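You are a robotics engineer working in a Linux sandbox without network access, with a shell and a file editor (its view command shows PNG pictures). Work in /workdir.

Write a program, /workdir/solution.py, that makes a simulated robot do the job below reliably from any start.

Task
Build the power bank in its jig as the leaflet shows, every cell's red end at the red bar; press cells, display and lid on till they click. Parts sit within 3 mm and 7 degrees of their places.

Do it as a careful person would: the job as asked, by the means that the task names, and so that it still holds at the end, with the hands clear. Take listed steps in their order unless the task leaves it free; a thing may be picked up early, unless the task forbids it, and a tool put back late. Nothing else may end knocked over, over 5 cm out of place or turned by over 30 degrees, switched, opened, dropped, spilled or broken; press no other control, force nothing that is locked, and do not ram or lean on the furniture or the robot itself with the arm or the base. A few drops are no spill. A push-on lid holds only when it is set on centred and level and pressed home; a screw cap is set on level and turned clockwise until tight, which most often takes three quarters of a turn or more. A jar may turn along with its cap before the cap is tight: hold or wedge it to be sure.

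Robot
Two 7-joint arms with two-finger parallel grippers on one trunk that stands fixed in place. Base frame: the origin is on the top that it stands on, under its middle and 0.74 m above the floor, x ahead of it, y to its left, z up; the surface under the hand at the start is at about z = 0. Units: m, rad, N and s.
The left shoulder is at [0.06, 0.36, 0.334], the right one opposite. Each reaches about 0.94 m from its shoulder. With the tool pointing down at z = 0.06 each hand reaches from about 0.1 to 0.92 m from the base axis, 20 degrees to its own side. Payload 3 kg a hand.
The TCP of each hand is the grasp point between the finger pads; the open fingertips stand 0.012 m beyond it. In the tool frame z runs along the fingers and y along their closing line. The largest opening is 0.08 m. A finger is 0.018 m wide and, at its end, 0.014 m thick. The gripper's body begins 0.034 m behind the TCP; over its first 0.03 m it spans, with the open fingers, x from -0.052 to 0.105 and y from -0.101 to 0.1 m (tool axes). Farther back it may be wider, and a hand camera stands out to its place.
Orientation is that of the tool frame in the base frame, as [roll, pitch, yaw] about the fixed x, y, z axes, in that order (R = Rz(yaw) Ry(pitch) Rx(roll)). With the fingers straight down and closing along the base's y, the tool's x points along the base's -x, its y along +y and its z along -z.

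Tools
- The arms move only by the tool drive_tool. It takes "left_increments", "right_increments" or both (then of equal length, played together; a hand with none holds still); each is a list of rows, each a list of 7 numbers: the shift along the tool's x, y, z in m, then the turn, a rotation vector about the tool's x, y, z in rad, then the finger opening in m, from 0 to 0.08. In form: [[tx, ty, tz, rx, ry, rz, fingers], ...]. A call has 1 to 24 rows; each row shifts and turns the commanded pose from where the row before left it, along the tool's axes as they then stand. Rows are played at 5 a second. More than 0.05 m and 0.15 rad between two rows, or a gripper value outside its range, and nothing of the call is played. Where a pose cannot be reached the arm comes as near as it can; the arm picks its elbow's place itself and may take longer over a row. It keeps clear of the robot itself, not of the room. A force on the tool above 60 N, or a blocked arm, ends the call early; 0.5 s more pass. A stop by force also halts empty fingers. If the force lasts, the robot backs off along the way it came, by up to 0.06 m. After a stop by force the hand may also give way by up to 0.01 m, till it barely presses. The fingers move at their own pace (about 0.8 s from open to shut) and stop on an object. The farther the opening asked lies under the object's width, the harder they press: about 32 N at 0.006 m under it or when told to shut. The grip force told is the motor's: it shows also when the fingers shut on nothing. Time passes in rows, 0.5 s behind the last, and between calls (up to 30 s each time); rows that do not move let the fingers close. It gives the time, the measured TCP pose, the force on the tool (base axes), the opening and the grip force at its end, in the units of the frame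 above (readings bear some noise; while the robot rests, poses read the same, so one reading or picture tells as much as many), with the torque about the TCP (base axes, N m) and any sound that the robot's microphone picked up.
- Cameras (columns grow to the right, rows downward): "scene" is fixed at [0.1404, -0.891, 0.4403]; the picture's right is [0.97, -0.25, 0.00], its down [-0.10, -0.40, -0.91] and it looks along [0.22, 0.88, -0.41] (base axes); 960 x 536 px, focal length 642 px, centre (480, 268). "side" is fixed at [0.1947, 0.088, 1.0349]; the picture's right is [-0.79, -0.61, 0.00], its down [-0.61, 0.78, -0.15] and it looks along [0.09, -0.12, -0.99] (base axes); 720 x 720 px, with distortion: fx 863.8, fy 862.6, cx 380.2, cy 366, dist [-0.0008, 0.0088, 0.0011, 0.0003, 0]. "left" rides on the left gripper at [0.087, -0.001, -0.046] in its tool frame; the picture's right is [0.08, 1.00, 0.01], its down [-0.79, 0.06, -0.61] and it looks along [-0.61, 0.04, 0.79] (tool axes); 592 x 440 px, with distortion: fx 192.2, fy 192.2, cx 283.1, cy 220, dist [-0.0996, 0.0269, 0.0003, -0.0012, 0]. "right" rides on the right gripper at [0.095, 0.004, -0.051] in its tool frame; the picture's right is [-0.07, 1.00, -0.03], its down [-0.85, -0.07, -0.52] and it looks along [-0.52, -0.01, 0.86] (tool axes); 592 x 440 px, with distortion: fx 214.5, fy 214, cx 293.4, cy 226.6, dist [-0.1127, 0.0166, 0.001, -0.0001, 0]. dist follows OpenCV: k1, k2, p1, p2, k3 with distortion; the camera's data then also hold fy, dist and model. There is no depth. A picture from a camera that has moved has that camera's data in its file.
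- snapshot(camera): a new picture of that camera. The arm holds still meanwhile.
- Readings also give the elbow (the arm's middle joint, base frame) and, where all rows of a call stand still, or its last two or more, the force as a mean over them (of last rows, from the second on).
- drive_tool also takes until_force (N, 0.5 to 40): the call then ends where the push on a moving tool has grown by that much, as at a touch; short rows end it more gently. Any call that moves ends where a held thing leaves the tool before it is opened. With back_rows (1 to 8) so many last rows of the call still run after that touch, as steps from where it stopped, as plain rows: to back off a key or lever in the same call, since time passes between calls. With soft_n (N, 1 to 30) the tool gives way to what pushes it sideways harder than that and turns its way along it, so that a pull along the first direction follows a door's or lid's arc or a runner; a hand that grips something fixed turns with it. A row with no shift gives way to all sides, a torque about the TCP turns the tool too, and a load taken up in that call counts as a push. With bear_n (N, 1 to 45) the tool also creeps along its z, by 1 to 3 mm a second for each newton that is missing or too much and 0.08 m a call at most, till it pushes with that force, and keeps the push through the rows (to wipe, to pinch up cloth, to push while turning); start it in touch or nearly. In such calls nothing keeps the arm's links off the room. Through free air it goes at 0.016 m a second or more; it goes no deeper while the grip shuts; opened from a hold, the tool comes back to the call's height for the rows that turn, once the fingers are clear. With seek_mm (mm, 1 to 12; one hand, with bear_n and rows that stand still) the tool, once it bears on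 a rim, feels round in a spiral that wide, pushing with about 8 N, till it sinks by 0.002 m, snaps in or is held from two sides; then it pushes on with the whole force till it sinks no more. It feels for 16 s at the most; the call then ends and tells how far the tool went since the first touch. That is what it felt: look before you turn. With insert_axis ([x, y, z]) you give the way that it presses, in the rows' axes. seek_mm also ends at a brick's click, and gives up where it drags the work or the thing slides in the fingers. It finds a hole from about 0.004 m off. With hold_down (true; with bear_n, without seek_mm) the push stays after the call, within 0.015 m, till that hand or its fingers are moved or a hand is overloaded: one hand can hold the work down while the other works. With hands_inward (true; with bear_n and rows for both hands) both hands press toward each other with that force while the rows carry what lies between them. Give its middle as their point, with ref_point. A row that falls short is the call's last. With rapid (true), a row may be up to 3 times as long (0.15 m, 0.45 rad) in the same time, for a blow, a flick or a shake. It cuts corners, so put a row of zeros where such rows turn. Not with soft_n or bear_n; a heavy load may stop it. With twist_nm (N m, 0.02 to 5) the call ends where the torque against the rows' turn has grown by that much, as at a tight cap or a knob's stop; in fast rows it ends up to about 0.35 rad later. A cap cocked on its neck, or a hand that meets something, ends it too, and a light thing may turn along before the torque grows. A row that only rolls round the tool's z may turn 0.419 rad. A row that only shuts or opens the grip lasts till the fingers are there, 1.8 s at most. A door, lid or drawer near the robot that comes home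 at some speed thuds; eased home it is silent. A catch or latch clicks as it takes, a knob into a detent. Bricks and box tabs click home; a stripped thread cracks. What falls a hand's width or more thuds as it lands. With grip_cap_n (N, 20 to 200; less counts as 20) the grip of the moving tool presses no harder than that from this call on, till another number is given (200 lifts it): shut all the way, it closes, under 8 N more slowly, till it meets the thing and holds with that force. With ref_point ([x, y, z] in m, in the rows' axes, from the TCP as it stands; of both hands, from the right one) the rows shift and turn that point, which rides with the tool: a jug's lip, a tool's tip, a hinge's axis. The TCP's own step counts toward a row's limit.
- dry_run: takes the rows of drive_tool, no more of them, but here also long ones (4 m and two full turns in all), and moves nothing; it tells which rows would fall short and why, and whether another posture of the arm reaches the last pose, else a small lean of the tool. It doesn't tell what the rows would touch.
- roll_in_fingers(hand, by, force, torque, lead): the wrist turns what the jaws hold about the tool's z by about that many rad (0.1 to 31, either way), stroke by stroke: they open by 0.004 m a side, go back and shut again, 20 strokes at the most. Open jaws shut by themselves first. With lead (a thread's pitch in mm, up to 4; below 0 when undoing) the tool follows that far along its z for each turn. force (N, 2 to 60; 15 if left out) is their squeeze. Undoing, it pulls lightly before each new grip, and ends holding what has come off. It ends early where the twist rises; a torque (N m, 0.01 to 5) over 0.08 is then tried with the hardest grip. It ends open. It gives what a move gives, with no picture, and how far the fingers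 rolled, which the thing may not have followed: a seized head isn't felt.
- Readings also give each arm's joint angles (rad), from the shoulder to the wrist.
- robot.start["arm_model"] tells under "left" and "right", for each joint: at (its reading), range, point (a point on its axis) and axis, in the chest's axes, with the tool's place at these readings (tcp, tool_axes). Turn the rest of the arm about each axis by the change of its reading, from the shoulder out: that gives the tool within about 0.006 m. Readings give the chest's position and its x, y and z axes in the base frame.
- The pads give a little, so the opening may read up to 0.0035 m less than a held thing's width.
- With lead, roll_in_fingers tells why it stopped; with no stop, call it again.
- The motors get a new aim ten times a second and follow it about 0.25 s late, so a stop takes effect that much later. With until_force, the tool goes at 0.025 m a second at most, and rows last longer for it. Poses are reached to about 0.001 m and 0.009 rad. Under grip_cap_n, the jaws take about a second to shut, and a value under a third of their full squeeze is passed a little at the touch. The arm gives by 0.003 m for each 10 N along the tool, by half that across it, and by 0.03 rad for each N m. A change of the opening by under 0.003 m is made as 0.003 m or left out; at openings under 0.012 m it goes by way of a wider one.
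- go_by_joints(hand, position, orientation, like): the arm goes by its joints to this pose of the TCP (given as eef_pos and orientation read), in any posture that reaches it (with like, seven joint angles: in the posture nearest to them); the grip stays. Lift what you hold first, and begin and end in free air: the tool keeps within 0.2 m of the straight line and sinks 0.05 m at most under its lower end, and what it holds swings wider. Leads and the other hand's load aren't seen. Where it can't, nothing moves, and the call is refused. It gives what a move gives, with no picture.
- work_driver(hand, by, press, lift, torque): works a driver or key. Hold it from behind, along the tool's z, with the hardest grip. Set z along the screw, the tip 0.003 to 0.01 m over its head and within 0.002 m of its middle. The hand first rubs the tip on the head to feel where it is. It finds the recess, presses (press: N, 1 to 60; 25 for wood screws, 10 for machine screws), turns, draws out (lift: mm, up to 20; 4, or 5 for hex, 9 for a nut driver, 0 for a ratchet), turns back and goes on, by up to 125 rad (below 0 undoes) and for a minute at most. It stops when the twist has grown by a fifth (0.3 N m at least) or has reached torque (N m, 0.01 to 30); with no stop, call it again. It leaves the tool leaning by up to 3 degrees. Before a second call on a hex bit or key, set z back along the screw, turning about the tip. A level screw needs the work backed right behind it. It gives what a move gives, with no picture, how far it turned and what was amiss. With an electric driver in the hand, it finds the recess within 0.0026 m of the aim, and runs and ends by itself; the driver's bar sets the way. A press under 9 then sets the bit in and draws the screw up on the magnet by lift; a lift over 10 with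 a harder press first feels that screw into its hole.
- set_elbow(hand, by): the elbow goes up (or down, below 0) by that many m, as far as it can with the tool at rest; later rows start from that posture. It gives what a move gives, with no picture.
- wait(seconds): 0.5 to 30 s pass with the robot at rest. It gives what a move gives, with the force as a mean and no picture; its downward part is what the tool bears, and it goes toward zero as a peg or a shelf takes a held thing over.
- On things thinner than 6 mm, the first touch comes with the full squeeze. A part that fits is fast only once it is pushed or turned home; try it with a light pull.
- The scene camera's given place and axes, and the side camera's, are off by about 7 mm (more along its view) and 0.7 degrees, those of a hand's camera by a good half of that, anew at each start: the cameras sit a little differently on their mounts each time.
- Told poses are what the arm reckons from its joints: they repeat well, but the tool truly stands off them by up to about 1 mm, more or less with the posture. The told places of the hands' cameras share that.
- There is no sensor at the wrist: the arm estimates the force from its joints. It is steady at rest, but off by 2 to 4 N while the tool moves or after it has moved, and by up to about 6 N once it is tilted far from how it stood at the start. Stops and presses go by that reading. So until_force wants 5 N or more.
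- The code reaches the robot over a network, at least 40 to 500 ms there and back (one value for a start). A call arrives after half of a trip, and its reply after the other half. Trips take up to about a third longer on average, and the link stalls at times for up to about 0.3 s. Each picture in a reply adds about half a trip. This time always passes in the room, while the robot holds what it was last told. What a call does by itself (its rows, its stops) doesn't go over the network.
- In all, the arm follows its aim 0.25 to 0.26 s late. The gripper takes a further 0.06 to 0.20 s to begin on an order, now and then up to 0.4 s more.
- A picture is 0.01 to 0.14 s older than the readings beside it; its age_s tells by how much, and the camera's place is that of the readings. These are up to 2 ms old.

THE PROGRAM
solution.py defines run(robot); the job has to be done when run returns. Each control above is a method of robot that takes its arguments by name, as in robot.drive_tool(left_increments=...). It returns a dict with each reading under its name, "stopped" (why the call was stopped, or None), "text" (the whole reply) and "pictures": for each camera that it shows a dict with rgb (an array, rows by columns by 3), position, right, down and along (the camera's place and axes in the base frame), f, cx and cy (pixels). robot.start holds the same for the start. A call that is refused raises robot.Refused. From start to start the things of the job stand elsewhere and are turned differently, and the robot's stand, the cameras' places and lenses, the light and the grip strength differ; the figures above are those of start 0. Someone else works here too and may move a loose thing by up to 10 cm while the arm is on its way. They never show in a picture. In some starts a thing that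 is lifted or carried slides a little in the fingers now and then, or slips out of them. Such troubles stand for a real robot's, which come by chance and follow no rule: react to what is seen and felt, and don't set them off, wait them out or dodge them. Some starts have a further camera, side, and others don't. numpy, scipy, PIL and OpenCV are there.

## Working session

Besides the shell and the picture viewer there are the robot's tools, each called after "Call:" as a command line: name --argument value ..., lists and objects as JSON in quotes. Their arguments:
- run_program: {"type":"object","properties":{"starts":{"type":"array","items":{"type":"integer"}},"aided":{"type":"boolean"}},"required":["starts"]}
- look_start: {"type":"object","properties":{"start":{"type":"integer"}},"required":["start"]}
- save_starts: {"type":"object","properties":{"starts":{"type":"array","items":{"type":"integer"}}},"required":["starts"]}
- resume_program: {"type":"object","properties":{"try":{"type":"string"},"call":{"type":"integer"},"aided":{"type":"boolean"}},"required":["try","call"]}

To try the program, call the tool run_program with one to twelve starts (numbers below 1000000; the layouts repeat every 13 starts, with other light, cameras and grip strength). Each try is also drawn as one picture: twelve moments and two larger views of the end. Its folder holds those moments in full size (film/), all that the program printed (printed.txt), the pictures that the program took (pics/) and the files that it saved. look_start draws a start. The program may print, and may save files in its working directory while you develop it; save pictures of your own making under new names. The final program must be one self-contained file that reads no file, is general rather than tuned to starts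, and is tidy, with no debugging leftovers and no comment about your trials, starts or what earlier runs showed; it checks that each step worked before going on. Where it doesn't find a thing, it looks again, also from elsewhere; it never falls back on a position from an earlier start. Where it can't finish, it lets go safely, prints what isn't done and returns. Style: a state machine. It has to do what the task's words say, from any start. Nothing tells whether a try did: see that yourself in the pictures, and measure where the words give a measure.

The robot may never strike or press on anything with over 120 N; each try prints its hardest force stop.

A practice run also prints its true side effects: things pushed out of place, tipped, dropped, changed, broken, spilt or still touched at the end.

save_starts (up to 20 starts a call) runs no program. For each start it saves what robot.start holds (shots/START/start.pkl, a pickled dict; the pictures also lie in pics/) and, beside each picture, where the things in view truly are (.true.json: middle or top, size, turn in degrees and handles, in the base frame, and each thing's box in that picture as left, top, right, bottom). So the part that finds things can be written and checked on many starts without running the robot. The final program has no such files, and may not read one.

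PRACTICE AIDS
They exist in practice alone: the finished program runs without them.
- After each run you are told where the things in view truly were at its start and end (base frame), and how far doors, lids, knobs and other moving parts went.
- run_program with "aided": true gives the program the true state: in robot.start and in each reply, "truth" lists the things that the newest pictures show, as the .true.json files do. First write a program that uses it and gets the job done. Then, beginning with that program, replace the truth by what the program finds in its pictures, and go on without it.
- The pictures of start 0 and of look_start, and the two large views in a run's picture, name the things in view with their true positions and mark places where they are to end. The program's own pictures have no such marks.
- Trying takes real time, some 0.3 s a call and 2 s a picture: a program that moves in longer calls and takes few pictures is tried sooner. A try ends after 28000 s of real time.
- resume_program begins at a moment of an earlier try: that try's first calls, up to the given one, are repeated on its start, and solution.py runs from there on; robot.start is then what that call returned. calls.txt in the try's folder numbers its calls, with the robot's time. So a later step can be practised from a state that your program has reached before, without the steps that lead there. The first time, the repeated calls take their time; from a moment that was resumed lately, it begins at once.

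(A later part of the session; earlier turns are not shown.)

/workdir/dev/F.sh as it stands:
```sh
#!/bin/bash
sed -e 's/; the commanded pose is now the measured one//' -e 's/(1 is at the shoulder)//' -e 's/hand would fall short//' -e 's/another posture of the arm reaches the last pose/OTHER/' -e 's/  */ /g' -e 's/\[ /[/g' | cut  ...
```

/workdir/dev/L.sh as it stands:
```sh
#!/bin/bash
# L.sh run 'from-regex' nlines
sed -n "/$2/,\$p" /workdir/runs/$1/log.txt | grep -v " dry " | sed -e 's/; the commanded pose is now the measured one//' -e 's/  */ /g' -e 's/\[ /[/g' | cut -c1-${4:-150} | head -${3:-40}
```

```bash
cd /workdir && cat src/f_bench.py
```

```text
# ----------------------------------------------------------------------------------------- the bench

KIT = {"lid": 1, "shell": 1, "board": 1, "strap": 1, "cell": 6, "red bar": 1, "black bar": 1, "port plate": 1,
       "display": 1, "reflector": 1, "button": 1}
AMPLE = 9.5     # clearance beyond which more doesn't matter


def skin(boxes, spacing):
    """Points on the faces of boxes."""
    points = []
    for low, high in boxes:
        lines = [np.linspace(a, b, int(np.ceil((b - a) / spacing)) + 1) for a, b in zip(low, high)]
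        grid = np.stack(np.meshgrid(*lines), -1).reshape(-1, 3)
        points.append(grid[((grid == low) | (grid == high)).any(1)])
    return np.concatenate(points)


FINGER_SKIN = np.r_[skin(finger_boxes(2)[:2], 2.7), skin(finger_boxes(2)[2:], 5)]
HAND_BOXES = np.array([((-26, -103, -65), (26, 103, -33)), ((-34, -105, -140), (34, 105, -65)),
                       ((-52, -28, -80), (0, 28, -34)), ((0, -12, -95), (80, 12, -50)), ((66, -23, -75), (114, 23, -31)),
                       ((-48, -48, -170), (48, 48, -105)), ((-65, -65, -300), (65, 65, -170))])
HAND_SKIN = skin(HAND_BOXES, 14)


def hand_points(gap):
    return np.r_[FINGER_SKIN + np.outer(np.sign(FINGER_SKIN[:, 1]), Y) * (gap / 2 - 1), HAND_SKIN]


def hand_at(tool, gap, margin=5):
    """A hand as a thing for the other one to keep off."""
    s = Shape(0)
    for low, high in np.r_[finger_boxes(gap), HAND_BOXES + margin * np.array([[-1], [1]])]:
        s.solid(low, high)
    return Thing("hand", tool, 1, s.done())


class Bench:
    """What is known of the bench: fixtures to keep off, the jig, loose parts and those that are built in."""

    def __init__(self, arms):
        self.level, self.scale, self.jig = -4.0, 1.0, None
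        self.fixtures = [Thing("trunk", np.eye(4), 1)] + [Thing("foot", pose(arm.shoulder * (1, 1, 0)), 1) for arm in arms]
        self.loose, self.built = [], []
        self.plan = None    # the last plan of the whole bench
        self.doubted = []   # things that a close look didn't bear out

    @property
    def parts(self):
        return ([self.jig] if self.jig else []) + self.built + self.loose

    def clearance(self, points, without=None, hands=()):
        columns = np.ascontiguousarray(points.T)
        low, high = columns.min(1), columns.max(1)
        least = min(AMPLE, low[2] - self.level)
        for thing in (*self.fixtures, *(without.besides(self.parts) if without else self.parts), *hands):
            corners, margin = thing.corners(), max(least, 0)
            start, end = corners.min(0) - margin, corners.max(0) + margin
            if (end > low).all() and (start < high).all():
                near = ((columns > start[:, None]) & (columns < end[:, None])).all(0)
                least = thing.distances(points[near]).min(initial=least) if near.any() else least
        return least

    def find_fixtures(self, plan):
        """The leaflet stands at the back, and the bench ends square to it."""
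        pattern, yaws = PATTERNS["leaflet"]
        for at, yaw, _ in plan.matches(pattern, 1, yaws, 0.45):
            if at[0] > 330 and abs(at[1]) < 330:
                leaflet = Thing("leaflet", pose((*at[:2], self.level + 2), yaw * Z) @ pose(turn=LEAFLET[2] * X), 1)
                fit(leaflet, plan.views, stiffness((10, 10, 3), (1e-4, 1e-4, 0.03)), reaches=(10, 6, 3))
                row = leaflet.pose @ pose(turn=-LEAFLET[2] * X)
                along = carry(inverse(row), plan.bare_spots(1))[:, 0]
                counts, ends = np.histogram(along, np.arange(300, 900, 5))
                end = ends[np.argmax(counts <= 0.15 * counts.max())]
                self.fixtures[3:] = [leaflet, Thing("neighbours", row @ pose(end * X), 1)]
                return
        raise Setback("the leaflet isn't in sight")

    def blank_known(self, plan, things):
        leaflet, neighbours = self.fixtures[3:]
        plan.erase(leaflet.place([(side * x, y, 0) for side in (1, -1) for x, y in ((216, -12), (260, 700))]))
        plan.erase(neighbours.place([(x, y, 0) for x in (-8, 900) for y in (-900, 900)]))
        plan.erase(neighbours.place([(x, y, 0) for x in (-WORK_PLACE, -2000) for y in (-900, 900)]), (WHITE, BLACK, BLUE))
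        for post in self.fixtures[:3]:
            plan.erase(post.place(np.c_[circle(80), np.zeros(12)]))
        for side in itertools.product((1, -1), repeat=2) if self.jig else ():
            corner = [(x * side[0], y * side[1], 0) for x, y in ((96, 44), (96, 55), (114, 55), (114, 36), (100, 36))]
            plan.erase(self.jig.place(corner), (WHITE,))
        for thing in things:
            plan.erase(thing.corners(1))

    def find_jig(self, plan):
        self.blank_known(plan, ())
        for jig, share in sightings("jig", plan, (0.93, 0.97, 1.01, 1.05, 1.09), self.level, tries=3)[:1]:
            if share > 0.4:
                self.jig = jig
                self.measure()

    def measure(self):
        self.scale = self.jig.scale
        self.level = self.jig.pose[2, 3] - self.scale * JIG_PLATE[2]

    def rested(self, thing):
        """The thing's pose, levelled and no lower than the bench top."""
        at = levelled(thing)
        foot = carry(at, thing.scale * skin(thing.shape.solids, 1e3))[:, 2].min()
        return raised(at, max(0, self.level - foot))

    def missing(self, kind):
        return KIT[kind] - sum(thing.kind == kind for thing in self.parts)

    def credit(self, thing, views):
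        """How well the pictures bear out a newly found thing; 0 if it can't be there or too little of it shows."""
        leaflet, neighbours = self.fixtures[3:5]
        strikes = sum(old.kind == thing.kind and np.linalg.norm(old.middle - thing.middle) < 12
                      and old.upright == thing.upright for old in self.doubted)
        own = thing.kind == "cell" or neighbours.local(thing.middle)[0] > -WORK_PLACE
        printed = leaflet.distances(thing.middle[None])[0] < 6
        points = thing.place(skin(thing.shape.solids, 4))
        gaps = np.min([other.distances(points) for other in self.parts], axis=0)
        foot = points[:, 2].min() - self.level
        rests = -4 < foot and (foot < 17 or gaps.min() < 4) and np.mean(gaps < -0.5) < 0.15
        near = nearest_views(views, thing.middle)
        share, count = agreement(thing, near, self.parts)
        shows = count > 0.4 * agreement(thing, near)[1] and likeness(thing, near, self.parts) > -0.3
        return share * (strikes < 2 and own and not printed and rests and shows)

    def find_parts(self, plan):
        """Adds those of the missing parts that the plan's pictures show upright and clear of the others."""
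        for kind in filter(self.missing, KIT):
            self.blank_known(plan, self.built + self.loose)
            level = self.level + (7 if kind in ("board", "strap") else 4)
            for thing, share in sightings(kind, plan, (self.scale,), level, self.parts, self.missing(kind) + 8):
                if self.missing(kind) and share > 0.25:
                    near = nearest_views(plan.views, thing.middle)
                    slide_lengthwise(thing, near, self.parts)
                    thing.pose = levelled(best_fit([thing], near, self.parts)[0])
                    self.loose += [thing] * int(self.credit(thing, plan.views) > SURE)

    def find_stray(self, last, views, within):
        """A lost part as the pictures show it, on any face and on top of other things too; None if they don't."""
        plans, rated = [Plan(views, self.level + height) for height in (5, 15, 25, 35)], []
        for plan in plans:
            self.blank_known(plan, [thing for thing in self.parts if thing.kind == last.kind])
        for found in strays(last, plans, within, self.parts):
            found.pose = levelled(found)
            thing = Thing(found.kind, found.pose, found.scale, None if found.upright else FALLEN_SHAPES.get(found.kind))
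            if self.credit(thing, views) > SURE:
                squarely = not thing.leans or abs(thing.pose[2, 2]) < 0.01
                rated.append((evidence(found, nearest_views(views, found.middle), self.parts) * (1 + 0.1 * squarely), thing))
        return max(rated, key=lambda entry: entry[0], default=(0, None))[1]

    def forget_moved(self, views):
        """Strikes off the loose things that the pictures should show and don't."""
        for thing in list(self.loose):
            near = [view for view in nearest_views(views, thing.middle, 3) if unit(view.eye - thing.middle)[2] > 0.8]
            share, count = agreement(thing, near, self.parts)
            if share < 0.25 and count > 0.7 * agreement(thing, near)[1]:
                self.loose.remove(thing)

    def in_the_way(self, part):
        """The loose things that lie where a part is to come down."""
        points = part.place(skin([(part.shape.low - 3, part.shape.high + (3, 3, 15))], 3))
        points = np.r_[points, part.place(np.c_[(spots := area(*part.shape.high[:2])), np.full(len(spots), 4)])]
        return [thing for thing in self.loose if thing.distances(points).min() < 0]

    def free_places(self, part, suits=bool):
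        """Poses, well apart, in which a part can be laid on the bare top and then suits, the handiest first."""
        bare = self.plan.maps[TOP] > 0.5
        laid = part if part.fallen else part.at(pose(turn=heading(part.pose[:3, 0]) * Z))
        laid = part.at(pose(-np.r_[laid.middle[:2], laid.corners()[:, 2].min()]) @ laid.pose)
        half = np.maximum(part.shape.size / 2 + 8, 28)
        footprint = laid.place(part.shape.middle + skin([(-half, half)], 9)) * (1, 1, 0)
        spots, given = self.plan.bare_spots(10), [part.middle]
        cramped = sum(np.maximum(310 - np.linalg.norm(spots - foot.pose[:3, 3], axis=1), 0) for foot in self.fixtures[1:3])
        remote = np.linalg.norm((spots - (330, np.clip(part.middle[1], -250, 250), 0)) * (2, 1, 0), axis=1)
        for spot in spots[np.argsort(remote + 5 * cramped)]:
            for turn in (0, 0.7, -0.7, 1.4, -1.4) if np.linalg.norm(given - spot, axis=1).min() > 60 else ():
                shift = pose((*spot[:2], self.level), turn * Z)
                at, under = shift @ laid.pose, carry(shift, footprint)
                if bare[self.plan.index(under[:, :2])].all() and self.clearance(under + 9 * Z, part) > 8 and suits(part.at(at)):
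                    given.append(spot)
                    yield at
                    break


# --------------------------------------------------------------------------------- grips and seats

# Where the fingertips end, the line they close along, the part's width there, the room left on each side,
# how much the grip is frowned on, how far the hand may be rolled, and the side of the part that it comes from.
Grip = namedtuple("Grip", "at across width room cost roll side", defaults=[0, 1, Z])
BAR_GRIPS = [Grip((x, 0, BAR[2] - 4.8), Y, 2 * BAR[1], 6, abs(x) / 40) for x in (0, 20, -20, 36, -36, 54, -54)]
GRIPS = {
    "shell": [Grip((bay_x(3), 0, 6.5), X, PITCH + 2 * RIB[0], 1.8)],
    "red bar": BAR_GRIPS,
    "black bar": BAR_GRIPS,
    "board": [Grip((13, np.mean(SOCKET[2:4]), 5.0), Y, SOCKET[3] - SOCKET[2] + 2 * SOCKET[4], 3)],
    "port plate": [Grip((0, 0, PLATE[2] - 4.8), X, 2 * PLATE[0], 6, roll=0.12),
                   Grip((0, 0, PLATE[2] - 6), Y, 2 * PLATE[1], 4, 3, roll=0)],
    "cell": [Grip((0, 0, z), Y, 2 * CELL[1], 4, z / 6) for z in (1.5, 4)]
            + [Grip((0, y, -3), X, 2 * CELL[0], 3, 1.2 + abs(y) / 40) for y in (0, 14, -14, 26, -26)],
    "strap": [Grip((x, 0, z), Y, 2 * STRAP[1], 3, abs(x) / 40 + z + 0.8) for x in (0, 20, -20) for z in (-0.8, 0.9)],
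    "button": [Grip((0, 0, BUTTON[1] - depth), Y, 2 * BUTTON[0], room, 5.8 - depth) for depth, room in ((5.8, 3), (4.2, 3), (2.6, 2))],
    "reflector": [Grip((0, 0, REFLECTOR[1] - depth), Y, 2 * REFLECTOR[0], room, 8 - 2 * depth) for depth, room in ((4, 3), (2.3, 2))],
    "display": [Grip((0, 0, DISPLAY[2] - 3), Y, 2 * DISPLAY[1], 3), Grip((0, 0, DISPLAY[2] - 4), X, 2 * DISPLAY[0], 3, 0.5),
                Grip((0, 0, DISPLAY[2] - 2), Y, 2 * DISPLAY[1], 2, 4)],
    "lid": [Grip((0, 0, HANDLE[3] - depth), Y, 2 * HANDLE[2], room, 4 - depth) for depth, room in ((4, 6), (0, 4))],
}
# Grips on parts that have fallen over. They leave the top free for the other hand.
RESCUE_BAR = [Grip((x, 0.35 * way, BAR[2] / 2), Z, BAR[2], 3, abs(abs(x) - 45) / 10, 0, way * Y)
              for way in (1, -1) for x in (45, -45, 58, -58, 30, -30)]
RESCUE_GRIPS = {
    "red bar": RESCUE_BAR,
    "black bar": RESCUE_BAR,
    "port plate": [Grip((0.35 * way, 0, z), Y, 2 * PLATE[1], 3, (4 - z) / 7, 0, way * X) for way in (1, -1) for z in (4, -2)],
    "button": [Grip((-2.5, 0, -2.5), Y, 2 * BUTTON[0], 3, side=X), Grip((0, 0, 5), Y, 2 * BUTTON[0], 3, side=-Z)],
    "reflector": [Grip((-3, 0, -4.5), Y, 2 * REFLECTOR[0], 3, side=X), Grip((0, 0, 4), Y, 2 * REFLECTOR[0], 3, side=-Z)],
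    "display": [Grip((way * (DISPLAY[0] - 6), 0, -4.5), Y, 2 * DISPLAY[1], 3, side=way * X) for way in (1, -1)]
               + [Grip((0, way * (DISPLAY[1] - 7), -4.5), X, 2 * DISPLAY[0], 3, side=way * Y) for way in (1, -1)]
               + [Grip((0, 0, 4), Y, 2 * DISPLAY[1], 3, side=-Z), Grip((0, 0, 4), X, 2 * DISPLAY[0], 3, side=-Z)],
}
# Turns about the tool's x and y, and how far off the middle the part lies till the fingers close and sweep it there.
LEANS = [(0, 0, 0), (0, 0.2, 0), (0, 0.35, 0), (0, 0.5, 0), (0.12, 0, 0), (0, 0.62, 0), (0, 0.75, 0), (0.2, 0, 0),
         (0.28, 0, 0), (0.35, 0, 0), (0.42, 0, 0)]
ROUGH_LEANS = LEANS + [(0, pitch, sweep) for pitch in (0, 0.5, 0.75, 0.85, 0.92) for sweep in (14, -14, 28, -28)]
SQUARE_LEANS = [lean for lean in LEANS if lean[0] == 0]
STABLE = [kind for kind in KIT if kind not in ("red bar", "black bar", "port plate")]   # these stand on the bare top

# Turns that leave a part as it was.
SPINS = [pose(turn=turn * Z) for turn in turns(360, 10)]
SAME = {"cell": [pose(turn=turn * Y) for turn in (0, 0.3, -0.3, 0.6, -0.6, 0.9, -0.9)], "button": SPINS,
        "reflector": SPINS, "strap": SPINS[::18], "display": SPINS[::18]}

# A part, the part it sits in and where, how far above its seat it can first touch, and how far above it may end.
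Step = namedtuple("Step", "kind base at entry slack")
STEPS = [Step("shell", "jig", (0, 0, 0), 7, 2.5),
         Step("red bar", "shell", (BAYS_X, 34.1, SHELL[4]), 11, 5.5),
         Step("black bar", "shell", (BAYS_X, -34.1, SHELL[4]), 11, 5.5),
         Step("board", "shell", (66.5, 0, LEDGE[4]), 6, 2.3),
         Step("port plate", "shell", (90.2, 0, SHELL[4]), 11, 5.5),
         *[Step("cell", "shell", (bay_x(bay), 0, SHELL[4] + CELL[0]), 17, 4.5) for bay in range(6)],
         Step("strap", "shell", (BAYS_X, 0, SHELL[4] + 2 * CELL[0]), 3, 1.5),
         Step("display", "board", (*DISPLAY_AT, BOARD[2]), 3, 1.5),
         Step("reflector", "board", (*LAMP_AT, BOARD[2]), 3, 1.7),
         Step("button", "board", (*SWITCH_AT, SWITCH[1]), 6, 2.2),
         Step("lid", "shell", (0, 0, SHELL[2]), 15, 2.8)]
# Where the parts that click home are pressed, and with what gap between the fingers.
PRESSES = {"cell": [((0, 0, CELL[0]), 22)], "display": [((0, 0, DISPLAY[2]), 0)],
           "lid": [((0, 0, HANDLE[4]), 0), ((-68, 0, LID[2]), 40), ((68, 0, LID[2]), 52)]}
CELL_REST = 6.0     # how far above its seat a cell lies till it is pressed
LET_GO = 2.0        # how far each finger opens to leave a part

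# A way to move a part: the tool's poses at both ends, the part's pose in the tool's axes,
# and how far above its seat the fingers have to let go.
Move = namedtuple("Move", "cost arm grip pick place hold drop")


def tool_in(grip, scale, flip, roll, pitch, sweep):
    """The tool's pose in the axes of the gripped part. The more it leans, the nearer to their corner the pads grip."""
    pivot = pose(scale * np.array(grip.at) + 3 * grip.side)
    pivot[:3, :3] = np.c_[np.cross(grip.side, flip * grip.across), flip * grip.across, -grip.side]
    return pivot @ pose(turn=(roll, pitch, 0)) @ pose((6 * pitch, sweep, 3 - TIP))


def pinches(part):
    """Grips from straight above on a fallen part, however it lies."""
    up, shape, grips = part.pose[2, :3], part.shape, []
    for along in np.eye(3)[np.abs(up) < 0.7]:
        across, section = unit(np.cross(up, along)), shape.size * (1 - along)
        width, height = np.abs(across) @ section, np.abs(up) @ section
        shifts = (0, 0.25, -0.25, 0.45, -0.45) if along @ shape.size > 18 else (0,)
        least = height / 2 + 1.5 if part.kind in ROUND and along[2] else 2.5
        for shift, depth in itertools.product(shifts, {min(depth, height - 1.5) for depth in (least, height / 2 + 1.5, height)}):
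            at = shape.middle + shift * along * shape.size + (height / 2 - depth) * up
            grips.append(Grip(at, across, width, 3, abs(shift) + 1 - depth / height, 0.12, up))
    return [grip for grip in grips if part.scale * grip.width < WIDEST - 8]


def opening_for(grip, scale):
    return min(scale * grip.width + 2 * grip.room, WIDEST)


def moves(bench, arms, part, seat, leans=LEANS, grips=None, hands=()):
    """Ways to take a part, to a seat if one is given, with the hand clear of everything else; roomy, upright ones first."""
    def at_pick(tool, grip):
        points = hand_points(opening_for(grip, part.scale))
        room = min(bench.clearance(carry(backed(tool, back), points), part, hands) for back in (0, 12))
        room = room if room < 0.8 or part.distances(carry(tool, points)).min() > 0.3 else 0
        return (np.inf if room < 0.8 else 0.3 * max(0, 1 - room / 4)), 0

    def at_seat(tool, grip):
        points = carry(tool, hand_points(part.scale * grip.width + LET_GO))
        drop, most = (CELL_REST, 11) if part.kind == "cell" else (0, 2)
        while drop < most and (room := bench.clearance(points + drop * Z, part)) < 0.1:
            drop += max(0.1 - room, 0.2, drop / 12)
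        return (np.inf if drop >= most else 0.1 * drop), drop

    def options(at, tool, grip, judge):
        found = {arm: [] for arm in arms}
        for same in SAME.get(part.kind, SPINS[:1]):
            placed = at @ same @ tool
            strains = {arm: arm.strain(placed) for arm in arms}
            cost, drop = judge(placed, grip) if min(strains.values()) < 1 else (np.inf, 0)
            for arm in arms:
                if strains[arm] < 1 and cost < np.inf:
                    found[arm].append((cost + strains[arm] + 2 * angle_between(placed[:3, 2], -Z), placed, drop))
        return {arm: sorted(entries, key=lambda entry: entry[0]) for arm, entries in found.items()}

    grips, known, cramped = grips or (pinches(part) if part.fallen else GRIPS[part.kind]), {}, []
    for rank, (roll, pitch, sweep) in enumerate(leans):
        found = []
        usable = [grip._replace(room=grip.room + abs(sweep)) for grip in grips if roll <= grip.roll]
        for grip, flip, sign in itertools.product(usable, (1, -1), (1, -1) if roll or pitch else (1,)):
            picks = options(part.pose, tool_in(grip, part.scale, flip, sign * roll, sign * pitch, sweep), grip, at_pick)
            if any(picks.values()):
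                square = tool_in(grip, part.scale, flip, 0, sign * pitch, 0)
                places = picks if seat is None else known.get(square.tobytes()) or options(seat, square, grip, at_seat)
                known[square.tobytes()] = places
                for arm in arms:
                    cost = rank + grip.cost + max(0, -arm.side * part.middle[1]) / 150
                    found += [Move(cost + first + second, arm, grip, pick, place, inverse(square), drop)
                              for first, pick, _ in picks[arm][:6] for second, place, drop in places[arm][:1]]
        found.sort(key=lambda move: move.cost)
        cramped += [move for move in found if move.arm.cramped(move.pick)][:10]
        yield from [move for move in found if not move.arm.cramped(move.pick)][:10]
    yield from cramped


def meeting_pose(bench, giver, grip):
    """Where a fallen part is held out: with the gripped side toward its own arm and the top toward the other."""
    outward, up = unit(grip.side - Z), X if grip.side[2] else unit(grip.side + Z)
    at = pose((380, 0, bench.level + (200 if grip.side[2] else 130)))
    at[:3, :3] = np.c_[giver.side * Y, Z, giver.side * X] @ np.array([outward, up, np.cross(outward, up)])
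    return at


def takeovers(bench, taker, part, seat, offer, margin=5):
    """Ways to take a part on to its seat from the hand that holds it out."""
    giver = hand_at(offer.place, part.scale * offer.grip.width, margin)
    return moves(bench, [taker], part, seat, SQUARE_LEANS, GRIPS[part.kind], [giver])


def rescues(bench, arms, part, seat):
    """Ways to pick up a fallen part and to hold it out so that the other hand can take it, the best first."""
    found = []
    for arm, grip in itertools.product(arms, RESCUE_GRIPS[part.kind]):
        if part.pose[2, :3] @ grip.side > 0.3:
            found += itertools.islice(moves(bench, [arm], part, meeting_pose(bench, arm, grip), ROUGH_LEANS, [grip]), 6)
    rated = []
    for offer in sorted(found, key=lambda move: move.cost)[:14]:
        onward = takeovers(bench, arms[offer.arm is arms[0]], part.at(offer.place @ offer.hold), seat, offer, 7.5)
        rated += [offer._replace(cost=offer.cost + move.cost) for move in itertools.islice(onward, 1)]
    yield from sorted(rated, key=lambda move: move.cost)


def drags(bench, arms, part):
    """Ways to set the shut fingertips on a part and to draw it to where it can be gripped."""
    def clear(points, shift, least):
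        return all(bench.clearance(points + share * shift, part) > least for share in np.linspace(0.1, 1, 10))

    def frees(shift):
        there = part.at(pose(0.8 * shift) @ part.pose)
        return clear(part.place(skin(part.shape.solids, 3)) + Z, shift, -0.3) and any(moves(bench, arms, there, None, LEANS[:4]))

    up = part.pose[2, :3]
    top = part.shape.middle + (np.abs(up) @ part.shape.size / 2 + 1) * up
    touches = [Grip(top + off * np.cross(up, across), across, 0, 0, abs(off) / 6, 0, up)
               for across in circle(1)[:6] @ part.pose[:2, :3] for off in (0, 6, -6)]
    shifts = list(itertools.islice(filter(frees, (np.r_[way, 0] for far in (22, 36, 50) for way in circle(far))), 6))
    for move in moves(bench, arms, part, None, LEANS, touches) if shifts else ():
        for shift in [shift for shift in shifts if clear(carry(move.pick, hand_points(0)), shift, 0.8)][:1]:
            yield move._replace(place=pose(shift) @ move.pick)
```

```bash
cd /workdir && dev/L.sh 029_start99 'step 12' 170 190
```

```text
== step 12 display call 646 t 809 cpu 84 mb 287
 search_widely -> make_room
 make_room -> approach
 sight [699, 702] [-0.15 0.26 -0.19 -0. -0. -0.04] [0.71 0.64] foot 2.38
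 [703] unwind from [-0.26 -0.11 0.6 2.88 -0.16 0.69 -0. ]
 !! approach [707] the right hand has no clear way
 recover -> next_step
== step 12 display call 709 t 851 cpu 86 mb 287
 stray display [712] within 190: None None TRUE 6s
 search -> search_widely
 stray display [724] within inf: [26.37 284.52 10.42] tilt 149 share 0.55 TRUE 17s
 stray display [768] within 25: None None TRUE 1s
 stray display [724] within inf: [125.08 347.2 5.88] tilt 60 share 0.51 TRUE 17s
 stray display [780] within 25: None None TRUE 0s
 stray display [724] within inf: None None TRUE 17s
 !! search_widely [789] no display is in sight
 recover -> next_step
== step 12 display call 791 t 986 cpu 146 mb 287
 search_widely -> make_room
 make_room -> approach
 sight [843, 846] [-0.03 -0.14 -0.13 0. -0. 0.02] [0.75 0.73] foot 2.25
 [847] unwind from [0.29 -0.12 0.06 2.89 -0.11 0.69 -0.04]
 !! approach [851] the right hand has no clear way
 recover -> next_step
== step 12 display call 853 t 1030 cpu 148 mb 287
 stray display [856] within 190: None None TRUE 7s
 search -> search_widely
 stray display [868] within inf: [528.98 -161.6 16.92] tilt 125 share 0.53 TRUE 19s
 stray display [914] within 25: None None TRUE 1s
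 stray display [868] within inf: None None TRUE 19s
 !! search_widely [925] no display is in sight
 recover -> next_step
== step 12 display call 927 t 1142 cpu 196 mb 287
 search_widely -> make_room
 [975] unwind from [0.54 -0.95 -0.58 2.59 -0.48 1.42 -1.17]
 make_room -> approach
 sight [986, 989] [-0.05 0.09 0.18 -0. -0. -0.03] [0.72 0.77] foot 2.43
 [990] unwind from [0.29 -0.12 0.07 2.89 -0.11 0.68 -0.05]
 !! approach [994] the right hand has no clear way
 recover -> next_step
== step 12 display call 996 t 1183 cpu 198 mb 287
 stray display [999] within 190: None None TRUE 7s
 search -> search_widely
 stray display [1011] within inf: [525.4 -169.75 17.74] tilt 128 share 0.80 TRUE 12s
 stray display [1057] within 25: None None TRUE 1s
 stray display [1011] within inf: None None TRUE 12s
 !! search_widely [1066] no display is in sight
 recover -> next_step
== step 12 display call 1068 t 1266 cpu 232 mb 287
 search_widely -> make_room
 [1116] unwind from [0.48 -0.92 -0.56 2.6 -0.44 1.39 -1.22]
 make_room -> approach
 sight [1127, 1130] [-0.08 0. -0.03 -0. 0. -0.01] [0.72 0.78] foot 2.40
 [1131] unwind from [0.27 -0.12 0.08 2.89 -0.1 0.69 -0.05]
 !! approach [1135] the right hand has no clear way
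 recover -> next_step
== step 12 display call 1137 t 1305 cpu 234 mb 287
 stray display [1140] within 190: None None TRUE 7s
 search -> search_widely
 stray display [1152] within inf: [23.12 281.07 13.76] tilt 161 share 0.57 TRUE 18s
 stray display [1196] within 25: None None TRUE 1s
 stray display [1152] within inf: [125.69 336.54 12.8 ] tilt 72 share 0.48 TRUE 17s
 stray display [1208] within 25: None None TRUE 0s
 stray display [1152] within inf: None None TRUE 18s
 !! search_widely [1217] no display is in sight
 recover -> next_step
== step 12 display call 1219 t 1431 cpu 296 mb 287
 search_widely -> make_room
 make_room -> approach
 sight [1271, 1274] [-0.06 -0.06 -0.21 -0. 0. 0.04] [0.69 0.74] foot 2.19
 [1275] unwind from [0.3 -0.12 0.06 2.89 -0.1 0.69 -0.04]
 !! approach [1279] the right hand has no clear way
 recover -> next_step
== step 12 display call 1281 t 1471 cpu 299 mb 287
 stray display [1284] within 190: None None TRUE 7s
 search -> search_widely
 stray display [1296] within inf: [304.06 -152.9 17.27] tilt 180 share 0.77 TRUE 20s
 stray display [1342] within 25: [306.78 -152.96 17.22] tilt 180 share 0.80 TRUE 13s
 search_widely -> next_step
== step 12 display call 1351 t 1567 cpu 340 mb 287
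 sight [1355, 1358] [-0.01 -1.47 -1.5 0. 0. 0.08] [0.9 0.91] foot 17.80
 sight [1355, 1358, 1361] [-0.05 1.36 1.49 0. -0. 0.09] [0.68 0.89 0.9 ] foot 16.31
 home 1 [0.01 0.27 -0.63 -2.59 2.56 -0.51]
 approach right grip 26 at 0 cost 18.7 drop 0.0 [293. -152. 30.] [0. 0. 1.48] [1.57 0. 1.57]
 [1363] feel [-0.09 -0.35 0.11] z 30.41 F [-3.3 -0.1 5.2] gap 61.50
 grasp gap-width 2.18 hold [-0.12 -0. -11.9 -180. 0.59 0. ]
 bring -> hand_over
 take left grip 26 at 0 cost 3.7 [379.98 23.68 195.69 -1.58 0. 0. -1.57]
 [1380] feel [0.6 0.22 0.44] z 196.49 F [-4.6 1.3 0.1] gap 33.80
 [1384] unwind from [1.46 -1.47 -1.79 2.86 0.09 0.37 -1.88]
 !! hand_over [1397] the other hand didn't close on the display
 [1400] unwind from [-0.26 0.13 0.7 2.67 1.84 1.31 -2.7 ]
 recover -> bring
 bring -> hand_over
 take left grip 26 at 0 cost 3.7 [379.56 23.95 196.35 -1.58 0. 0. -1.57]
 [1429] feel [-0.23 0.35 0.4 ] z 197.64 F [-4.2 1.1 0.1] gap 33.00
 [1433] unwind from [1.49 -1.4 -1.74 2.86 0.38 0.38 -2.11]
 !! hand_over [1447] the other hand didn't close on the display
 [1450] unwind from [2.12 -0.64 -1.7 2.64 1.69 0.9 -2.83]
 recover -> bring
 bring -> hand_over
 take left grip 26 at 0 cost 3.7 [381.26 22.89 195.85 -1.58 0. 0. -1.58]
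 [1480] feel [0.1 0.5 0.25] z 196.74 F [-3.4 2.7 1. ] gap 33.00
 [1484] unwind from [1.5 -1.42 -1.75 2.85 0.35 0.37 -2.08]
 !! hand_over [1498] the other hand didn't close on the display
 [1501] unwind from [2.12 -0.64 -1.7 2.64 1.68 0.9 -2.83]
 recover -> bring
 bring hold change [-0.55 0.04 -0. 0. -0. -0. ]
 [1523] feel [-0.17 0.29 2.82] z 18.03 F [-0.5 2. -2.3] gap 29.50
 lay_aside -> next_step
== step 12 display call 1525 t 1746 cpu 346 mb 287
 stray display [1528] within 190: [426.12 -156.38 4.09] tilt 160 share 0.63 TRUE 16s
 stray display [1540] within 25: [427.37 -156.65 -0.91] tilt 180 share 0.53 TRUE 12s
 search -> next_step
== step 12 display call 1549 t 1794 cpu 374 mb 287
 sight [1553, 1556] [0.08 -3.99 -4.78 -13.75 -0.02 0.14] [0.6 0.37] foot 0.00
 sight [1553, 1556, 1559] [-0.15 0.91 -0.57 -4.34 -0.07 0.23] [0.74 0.64 0.21] foot 0.00
 home 2 [-0.25 0.57 -0.22 -0.55 -3.97 -1.02]
 approach right grip 26 at 0 cost 7.1 drop 0.0 [422. -156. 17.] [-0.03 -0.31 1.47] [1.57 0. 1.57]
 [1562] feel [-0.4 -0.46 0.21] z 17.52 F [-1.7 1.1 -0.4] gap 33.50
 !! grasp [1564] the fingers didn't close on the display
 recover -> next_step
== step 12 display call 1568 t 1812 cpu 376 mb 287
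 stray display [1571] within 190: [438.6 -157.3 4.8] tilt 161 share 0.65 TRUE 14s
 stray display [1583] within 25: None None TRUE 12s
 stray display [1571] within 190: [287.22 -144.66 14.92] tilt 26 share 0.65 TRUE 14s
 stray display [1595] within 25: None None TRUE 10s
 stray display [1571] within 190: None None TRUE 14s
 search -> search_widely
 stray display [1607] within inf: [530.42 -161.69 13.27] tilt 129 share 0.74 TRUE 21s
 [1651] unwind from [0.57 -0.98 -0.6 2.59 -0.5 1.44 -1.15]
 stray display [1661] within 25: None None TRUE 1s
 stray display [1607] within inf: None None TRUE 20s
 !! search_widely [1672] no display is in sight
 recover -> next_step
== step 12 display call 1674 t 2016 cpu 486 mb 287
 stray display [1678] within inf: [438.49 -156.03 2.95] tilt 134 share 0.59 TRUE 17s
 [1722] unwind from [0.49 -0.92 -0.56 2.6 -0.45 1.39 -1.22]
 stray display [1732] within 25: [436.67 -157.39 -1.01] tilt 180 share 0.49 TRUE 12s
 search_widely -> next_step
== step 12 display call 1741 t 2088 cpu 516 mb 287
 sight [1745, 1748] [0.28 -0.37 -4.69 -12.75 0.03 -0.23] [0.65 0.32] foot 0.00
 sight [1745, 1748, 1751] [-0.1 0.8 -0.77 -5.12 0.01 -0.04] [0.77 0.61 0.31] foot 0.00
 home 2 [-0.5 0.23 0.47 0.66 -2.74 1.2 ]
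 approach right grip 26 at 0 cost 7.1 drop 0.0 [435. -157. 17.] [-0.03 -0.31 1.49] [1.57 0. 1.57]
 [1754] feel [0.57 0.44 0.21] z 17.50 F [-1.3 1.2 -0.9] gap 34.00
 !! grasp [1756] the fingers didn't close on the display
 recover -> next_step
== step 12 display call 1760 t 2107 cpu 518 mb 287
 stray display [1763] within 190: [452.5 -157.99 -0.85] tilt 180 share 0.60 TRUE 15s
 stray display [1775] within 25: [452.12 -157.95 -0.96] tilt 180 share 0.52 TRUE 12s
 search -> next_step
== step 12 display call 1784 t 2152 cpu 545 mb 287
 sight [1788, 1792] [3.44 3.41 -3.67 0.07 18.51 -0.42] [0. 0.15] foot 0.00
 sight [1788, 1792, 1795] [-0.11 -0.83 -1. -0.05 -18.51 0.29] [0.4 0.39 0.38] foot 2.70
 !! approach [1795] the display isn't where it was
 recover -> next_step
== step 12 display call 1797 t 2169 cpu 547 mb 287
 stray display [1800] within 190: [453.56 -157.64 3.09] tilt 163 share 0.61 TRUE 14s
 stray display [1812] within 25: None None TRUE 12s
 stray display [1800] within 190: None None TRUE 13s
 search -> search_widely
 stray display [1824] within inf: [28.24 279.84 5.81] tilt 180 share 0.51 TRUE 16s
 stray display [1869] within 25: None None TRUE 1s
 stray display [1824] within inf: None None TRUE 16s
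 search_widely -> make_room
 [1881] unwind from [0.7 -1.08 -0.66 2.58 -0.59 1.52 -1.03]
 make_room -> approach
 sight [1891, 1894] [0.25 -0.04 -0.06 0. 0. 0.02] [0.65 0.75] foot 2.13
 [1895] unwind from [0.28 -0.12 0.08 2.89 -0.1 0.69 -0.05]
```

```bash
cd /workdir && sed -n 292,342p src/g_job.py; cat src/e_arm.py
```

```text
    def let_go(self, by=LET_GO):
        arm = self.arm
        self.part.pose, self.hold = arm.pose @ self.hold, None
        arm.drive(opening=max(self.width, arm.gap) + 2 * by, rest=2)
        arm.drive(raised(arm.aim, 6), raised(arm.aim, 22), stride=6)

    @property
    def clicked(self):
        return any(arm.clicked for arm in self.arms)

    def bear_down(self):
        """Pushes ever harder, without drifting sideways, till a step after the click or up to the firmest push."""
        arm, start = self.arm, self.arm.pose
        give = Z + unit((start[:3, 3] - arm.shoulder) * (1, 1, 0)) / 4     # the way in which the arm yields
        for _ in range(20):
            clicked, step = self.clicked, np.clip((FIRMEST - arm.force[2]) / 6, 1.2, 2.5)
            stopped = arm.feel(pose(difference(start, arm.pose)[:3] * (0.5, 0.5, 0) - step * give) @ arm.aim, stride=1.3)
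            skids = np.linalg.norm(difference(start, arm.pose)[:2]) > 3
            if stopped or skids or arm.force[2] > (10 if clicked else FIRMEST):
                return

    def take_over(self, move, hand):
        """Closes the fingers on the part that another hand holds out. Returns the part's pose in their axes."""
        arm, part = move.arm, Thing(self.part.kind, self.part.pose, self.part.scale)
        planned, views = part.pose, []
        self.go(backed(move.pick, STAND_OFF), arm, opening=opening_for(move.grip, part.scale), rest=2)
        for back in (45, 12, 8):
            views.append(arm.look())
            fit(part, views, stiffness((1.2, 1.2, 1.2), (0.015, 0.015, 0.015)), planned, [hand], (3, 2, 1.5))
            pick = nudged(move.pick, difference(part.pose @ inverse(planned) @ move.pick, move.pick) * (1, 1, 1, 0, 0, 0))
            arm.drive(backed(pick, back), stride=12, rest=2)
            arm.aim = arm.pose
        arm.feel(pick, stride=2, until_force=TOUCH + 2)
        arm.drive(opening=0, rest=2)
        if not arm.grips(part.scale * move.grip.width):
            raise Setback(f"the other hand didn't close on the {part.kind}")
        return squared(nearest_same(part.kind, inverse(arm.look().tool) @ part.pose, move.hold), move.grip, part.scale)

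    def choose_aside(self):
        """Picks a free place for the part in hand, to lie as it did. Tells whether there is one."""
        move, self.move = self.move, self.move._replace(place=self.move.pick) if self.part.fallen else self.move
        for self.aside in itertools.islice(self.bench.free_places(self.part.at(self.move.place @ self.hold)), 8):
            room = self.bench.clearance(carry(self.seated_tool, hand_points(self.width + 2 * LET_GO)), self.part)
            if room > 0.5 and self.way(self.arm, raised(self.seated_tool, 20)):
                return True
        self.aside, self.move = None, move
        return False

    def lose(self, why="isn't where it was"):
        """Strikes off the part in hand, so that it is looked for afresh."""


# ------------------------------------------------------------------------------------------ the arms

DOWN = pose(turn=np.pi * Y)     # fingers down, camera toward the robot
TIP = 12.0                      # from the TCP to the fingertips
WIDEST = 80.0
WRIST_MIDDLE, WRIST_RANGE = 0.785, 2.86
WRIST_BACK, WRIST_ASIDE = 207.0, 88.0
ROOMY = 218.0                   # from the shoulder to the wrist
PLAIN_POSTURE = np.array([0.3, -0.7, 0, 2.7, 0, 1.14, 0])
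TOUCH = 6.0                     # N


def tool_pose(at, yaw=0.0, pitch=0.0):
    return pose(at, yaw * Z) @ DOWN @ pose(turn=pitch * Y)


def backed(tool, by):
    return tool @ pose(-by * Z)


class Setback(Exception):
    """Something didn't go as planned; the step is taken up again from a fresh look."""


class Arm:
    def __init__(self, robot, name):
        start = robot.start
        chest = pose(1000 * np.array(start["chest position"]))
        chest[:3, :3] = np.array(start["chest axes"]).T
        self.robot, self.name, self.rig = robot, name, Rig(start["arm_model"][name], chest)
        self.clicked = False
        self.read(start)
        self.aim, self.opening = self.told, min(self.gap, WIDEST)
        self.shoulder = self.rig.chain(self.joints)[1][1]
        self.side = np.sign(self.shoulder[1])
        self.looks = 0
        self.view(start["pictures"][name])

    def read(self, reply):
        def reading(key):
            return np.array(reply[f"{self.name}_{key}"], float)

        self.told = pose(1000 * reading("eef_pos"), Rotation.from_euler("xyz", reading("orientation")).as_rotvec())
        self.joints, self.force, self.gap = reading("joint angles"), reading("wrist_force"), 1000 * reading("finger_gap")
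        self.text = reply.get("text", "")
        self.stopped = reply.get("stopped") or ("out of reach" if "out of reach" in self.text else None)
        self.clicked |= any(sound in str(reply.get("heard")) for sound in ("snap", "click"))

    @property
    def pose(self):
        return self.rig.true_pose(self.told, self.joints)

    def grips(self, width):
        return max(0.3, width - 4) < self.gap < width + 2.5

    @property
    def twisted(self):
        elbow_axis = self.rig.chain(self.joints)[0][3]
        return np.abs(self.joints[[0, 2, 4]]).max() > 1.6 or abs(elbow_axis[2]) > 0.45

    def tool_at(self, joints):
        return self.rig.chain(joints)[2] @ inverse(self.rig.chain(self.joints)[2]) @ self.told

    def back_to_plain(self, step):
        """Postures, at most a step apart, that lead from this one to the plain one."""
        return np.linspace(self.joints, PLAIN_POSTURE, int(np.abs(self.joints - PLAIN_POSTURE).max() / step) + 3)

    def take_postures(self, postures):
        """Goes through the postures. Tells whether the robot took them all."""
        for joints in postures:
            tool = self.tool_at(joints)
            try:
                self.read(self.robot.go_by_joints(hand=self.name, position=(tool[:3, 3] / 1000).tolist(), like=joints.tolist(),
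                                                  orientation=Rotation.from_matrix(tool[:3, :3]).as_euler("xyz").tolist()))
            except self.robot.Refused:
                return False
            self.aim = self.told
            if self.stopped:
                raise Setback(f"the {self.name} arm was stopped: {self.stopped}")
        return True

    def view(self, picture):
        """The camera's place is told more finely than the tool's, so the offset between the two is averaged."""
        view = View(picture, self.rig, self.joints, self.gap)
        self.looks += 1
        self.rig.camera = nudged(self.rig.camera, difference(inverse(self.told) @ view.told, self.rig.camera) / self.looks)
        return view

    def look(self):
        return self.view(self.robot.snapshot(camera=self.name)["pictures"][self.name])

    def eye_at(self, place, yaw, pitch, distance=0):
        """The tool pose from which the camera faces a place at this distance."""
        camera = tool_pose((0, 0, 0), yaw, pitch) @ self.rig.camera
        return tool_pose(place - carry(camera, distance * Z), yaw, pitch)

    def sees(self, tool, place):
        """Whether the camera has a place well inside its picture and above the fingers."""
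        right, down, along = carry(inverse(tool @ self.rig.camera), place)
        return abs(right) < along and -0.8 * along < down < 0.25 * along

    def easy_yaw(self, at):
        """The yaw at which the wrist is in the middle of its range."""
        return heading(at - self.shoulder) - self.side * WRIST_MIDDLE

    def coordinates(self, tool):
        """A tool pose as place, lean and the yaw to which the wrist has to be wound."""
        lean = turn_between(-Z, tool[:3, 2])
        easy = self.easy_yaw(tool[:3, 3])
        return np.r_[tool[:3, 3], lean, easy + wrapped(heading(-(pose(turn=-lean) @ tool)[:3, 0]) - easy)]

    def span(self, tool):
        """How far the wrist is from the shoulder with the elbow at the top."""
        x, y, z = (backed(tool, WRIST_BACK)[:3, 3] - self.shoulder) @ tool[:3, :3]
        return np.hypot(np.hypot(x, y) - WRIST_ASIDE, z)

    def cramp(self, tools):
        """How much too near the wrist comes to the shoulder at these poses, so that the elbow has to swing aside."""
        return max(0, *(ROOMY - self.span(tool) for tool in tools))

    def cramped(self, tool):
        """Whether that is so at a pose or on the way out of it."""
        return self.cramp([tool, backed(tool, max(0, 70 - tool[2, 3]))]) > 0

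    def strain(self, tool):
        """How awkward a pose is for the arm; over 1 it is out of the question."""
        wound = abs(self.coordinates(tool)[6] - self.easy_yaw(tool[:3, 3])) / (WRIST_RANGE - 0.25)
        return max(wound, abs(self.span(tool) - 445) / 260, (50 - self.side * tool[1, 3]) / 320) ** 3

    def between(self, start, stops, stride, turn=0.14):
        """Poses that lead from start through the stops, at most stride and turn apart."""
        poses = []
        for a, b in itertools.pairwise(map(self.coordinates, [start, *stops])):
            way = b - a
            count = max(np.linalg.norm(way[:3]) / stride, (np.linalg.norm(way[3:6]) + abs(way[6])) / turn)
            for at in np.linspace(a, b, int(np.ceil(count - 1e-6)) + 1)[1:]:
                poses.append(pose(at[:3], at[3:6]) @ tool_pose((0, 0, 0), at[6]))
        return poses

    def rows(self, poses):
        """The rows that lead through the poses, rounded as the robot rounds them, and where they end."""
        rows, aim = [], self.aim
        for target in poses:
            row = np.r_[difference(inverse(aim) @ target, np.eye(4)), self.opening]
            rows.append((row / (1000, 1000, 1000, 1, 1, 1, 1000)).round(4).tolist())
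            aim = aim @ pose(1000 * np.array(rows[-1][:3]), rows[-1][3:6])
        return {f"{self.name}_increments": rows}, aim

    def reaches(self, *stops):
        poses = self.between(self.aim, stops, 900, 2.0) or [self.aim]
        return not any("fall short" in key for key in self.robot.dry_run(**self.rows(poses[:24])[0]))

    def feel(self, *stops, stride=45, opening=None, rest=0, **options):
        """Drives through the stops and rests for so many rows. Returns why it was stopped, if it was."""
        if opening is not None:
            self.opening = float(np.clip(opening, 0, WIDEST))
        poses = self.between(self.aim, stops, stride)
        poses += [stops[-1] if stops else self.aim] * max(rest, not poses)
        for first in range(0, len(poses), 24):
            rows, self.aim = self.rows(poses[first:first + 24])
            self.read(self.robot.drive_tool(**rows, **options))
            if "on the row's line" in self.text:
                way = unit(poses[-1][:3, 3] - poses[0][:3, 3])
                self.aim = pose(way * dot(way, difference(self.pose, self.aim)[:3])) @ self.aim
            elif self.stopped or "bear_n" in options:
                self.aim = self.pose
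            if self.stopped:
                break
        return self.stopped

    def drive(self, *stops, **options):
        if self.feel(*stops, **options):
            raise Setback(f"the {self.name} arm was stopped: {self.stopped}")

    def home_in(self, target, points, tolerance, tries=4):
        """Comes down on a pose till these points of the tool are within tolerance of their places, seen from above.

        The arm leaves out tiny steps, so each try starts with a hop.
        """
        for attempt in range(tries):
            self.drive(nudged(target, np.array([0, 0, 5, 0, 0, 0.025])), raised(target, 2.5), target, rest=1)
            off = np.linalg.norm((carry(self.pose, points) - carry(target, points))[:, :2], axis=1).max()
            self.aim = nudged(self.aim, difference(self.pose, target) * (1 if off > 0.8 else 0.5))
            if off < tolerance:
                return
        if off > 2:
            raise Setback(f"the {self.name} arm doesn't get to its place")
```

```bash
cd /workdir; sed -n '/step 12/,$p' runs/029_start99/log.txt | head -40 | dev/F.sh 260; sed -n 690,712p runs/029_start99/calls.txt | cut -c1-200
```

```text
== step 12 display call 646 t 809 cpu 84 mb 287
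 search_widely -> make_room
 make_room -> approach
 sight [699, 702] [-0.15 0.26 -0.19 -0. -0. -0.04] [0.71 0.64] foot 2.38
 [703] unwind from [-0.26 -0.11 0.6 2.88 -0.16 0.69 -0. ]
 !! approach [707] the right hand has no clear way
 recover -> next_step
== step 12 display call 709 t 851 cpu 86 mb 287
 stray display [712] within 190: None None TRUE 6s
 search -> search_widely
 stray display [724] within inf: [26.37 284.52 10.42] tilt 149 share 0.55 TRUE 17s
 stray display [768] within 25: None None TRUE 1s
 stray display [724] within inf: [125.08 347.2 5.88] tilt 60 share 0.51 TRUE 17s
 stray display [780] within 25: None None TRUE 0s
 stray display [724] within inf: None None TRUE 17s
 !! search_widely [789] no display is in sight
 recover -> next_step
== step 12 display call 791 t 986 cpu 146 mb 287
 search_widely -> make_room
 make_room -> approach
 sight [843, 846] [-0.03 -0.14 -0.13 0. -0. 0.02] [0.75 0.73] foot 2.25
 [847] unwind from [0.29 -0.12 0.06 2.89 -0.11 0.69 -0.04]
 !! approach [851] the right hand has no clear way
 recover -> next_step
== step 12 display call 853 t 1030 cpu 148 mb 287
 stray display [856] within 190: None None TRUE 7s
 search -> search_widely
 stray display [868] within inf: [528.98 -161.6 16.92] tilt 125 share 0.53 TRUE 19s
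 stray display [914] within 25: None None TRUE 1s
 stray display [868] within inf: None None TRUE 19s
 !! search_widely [925] no display is in sight
 recover -> next_step
== step 12 display call 927 t 1142 cpu 196 mb 287
 search_widely -> make_room
 [975] unwind from [0.54 -0.95 -0.58 2.59 -0.48 1.42 -1.17]
 make_room -> approach
 sight [986, 989] [-0.05 0.09 0.18 -0. -0. -0.03] [0.72 0.77] foot 2.43
 [990] unwind from [0.29 -0.12 0.07 2.89 -0.11 0.68 -0.05]
 !! approach [994] the right hand has no clear way
 recover -> next_step
690 796.8 s snapshot
691 797.0 s dry_run
692 798.3 s drive_tool
693 798.4 s snapshot
694 799.4 s dry_run
695 803.2 s drive_tool
696 803.4 s dry_run
697 803.5 s dry_run
698 806.1 s drive_tool
699 806.1 s snapshot
700 806.3 s dry_run
701 809.1 s drive_tool
702 809.1 s snapshot
703 810.7 s go_by_joints
704 811.8 s go_by_joints
705 812.8 s go_by_joints
706 813.8 s go_by_joints
707 814.8 s go_by_joints
708 816.3 s drive_tool
709 816.4 s dry_run
710 816.5 s dry_run
711 818.5 s drive_tool
712 818.6 s snapshot
```

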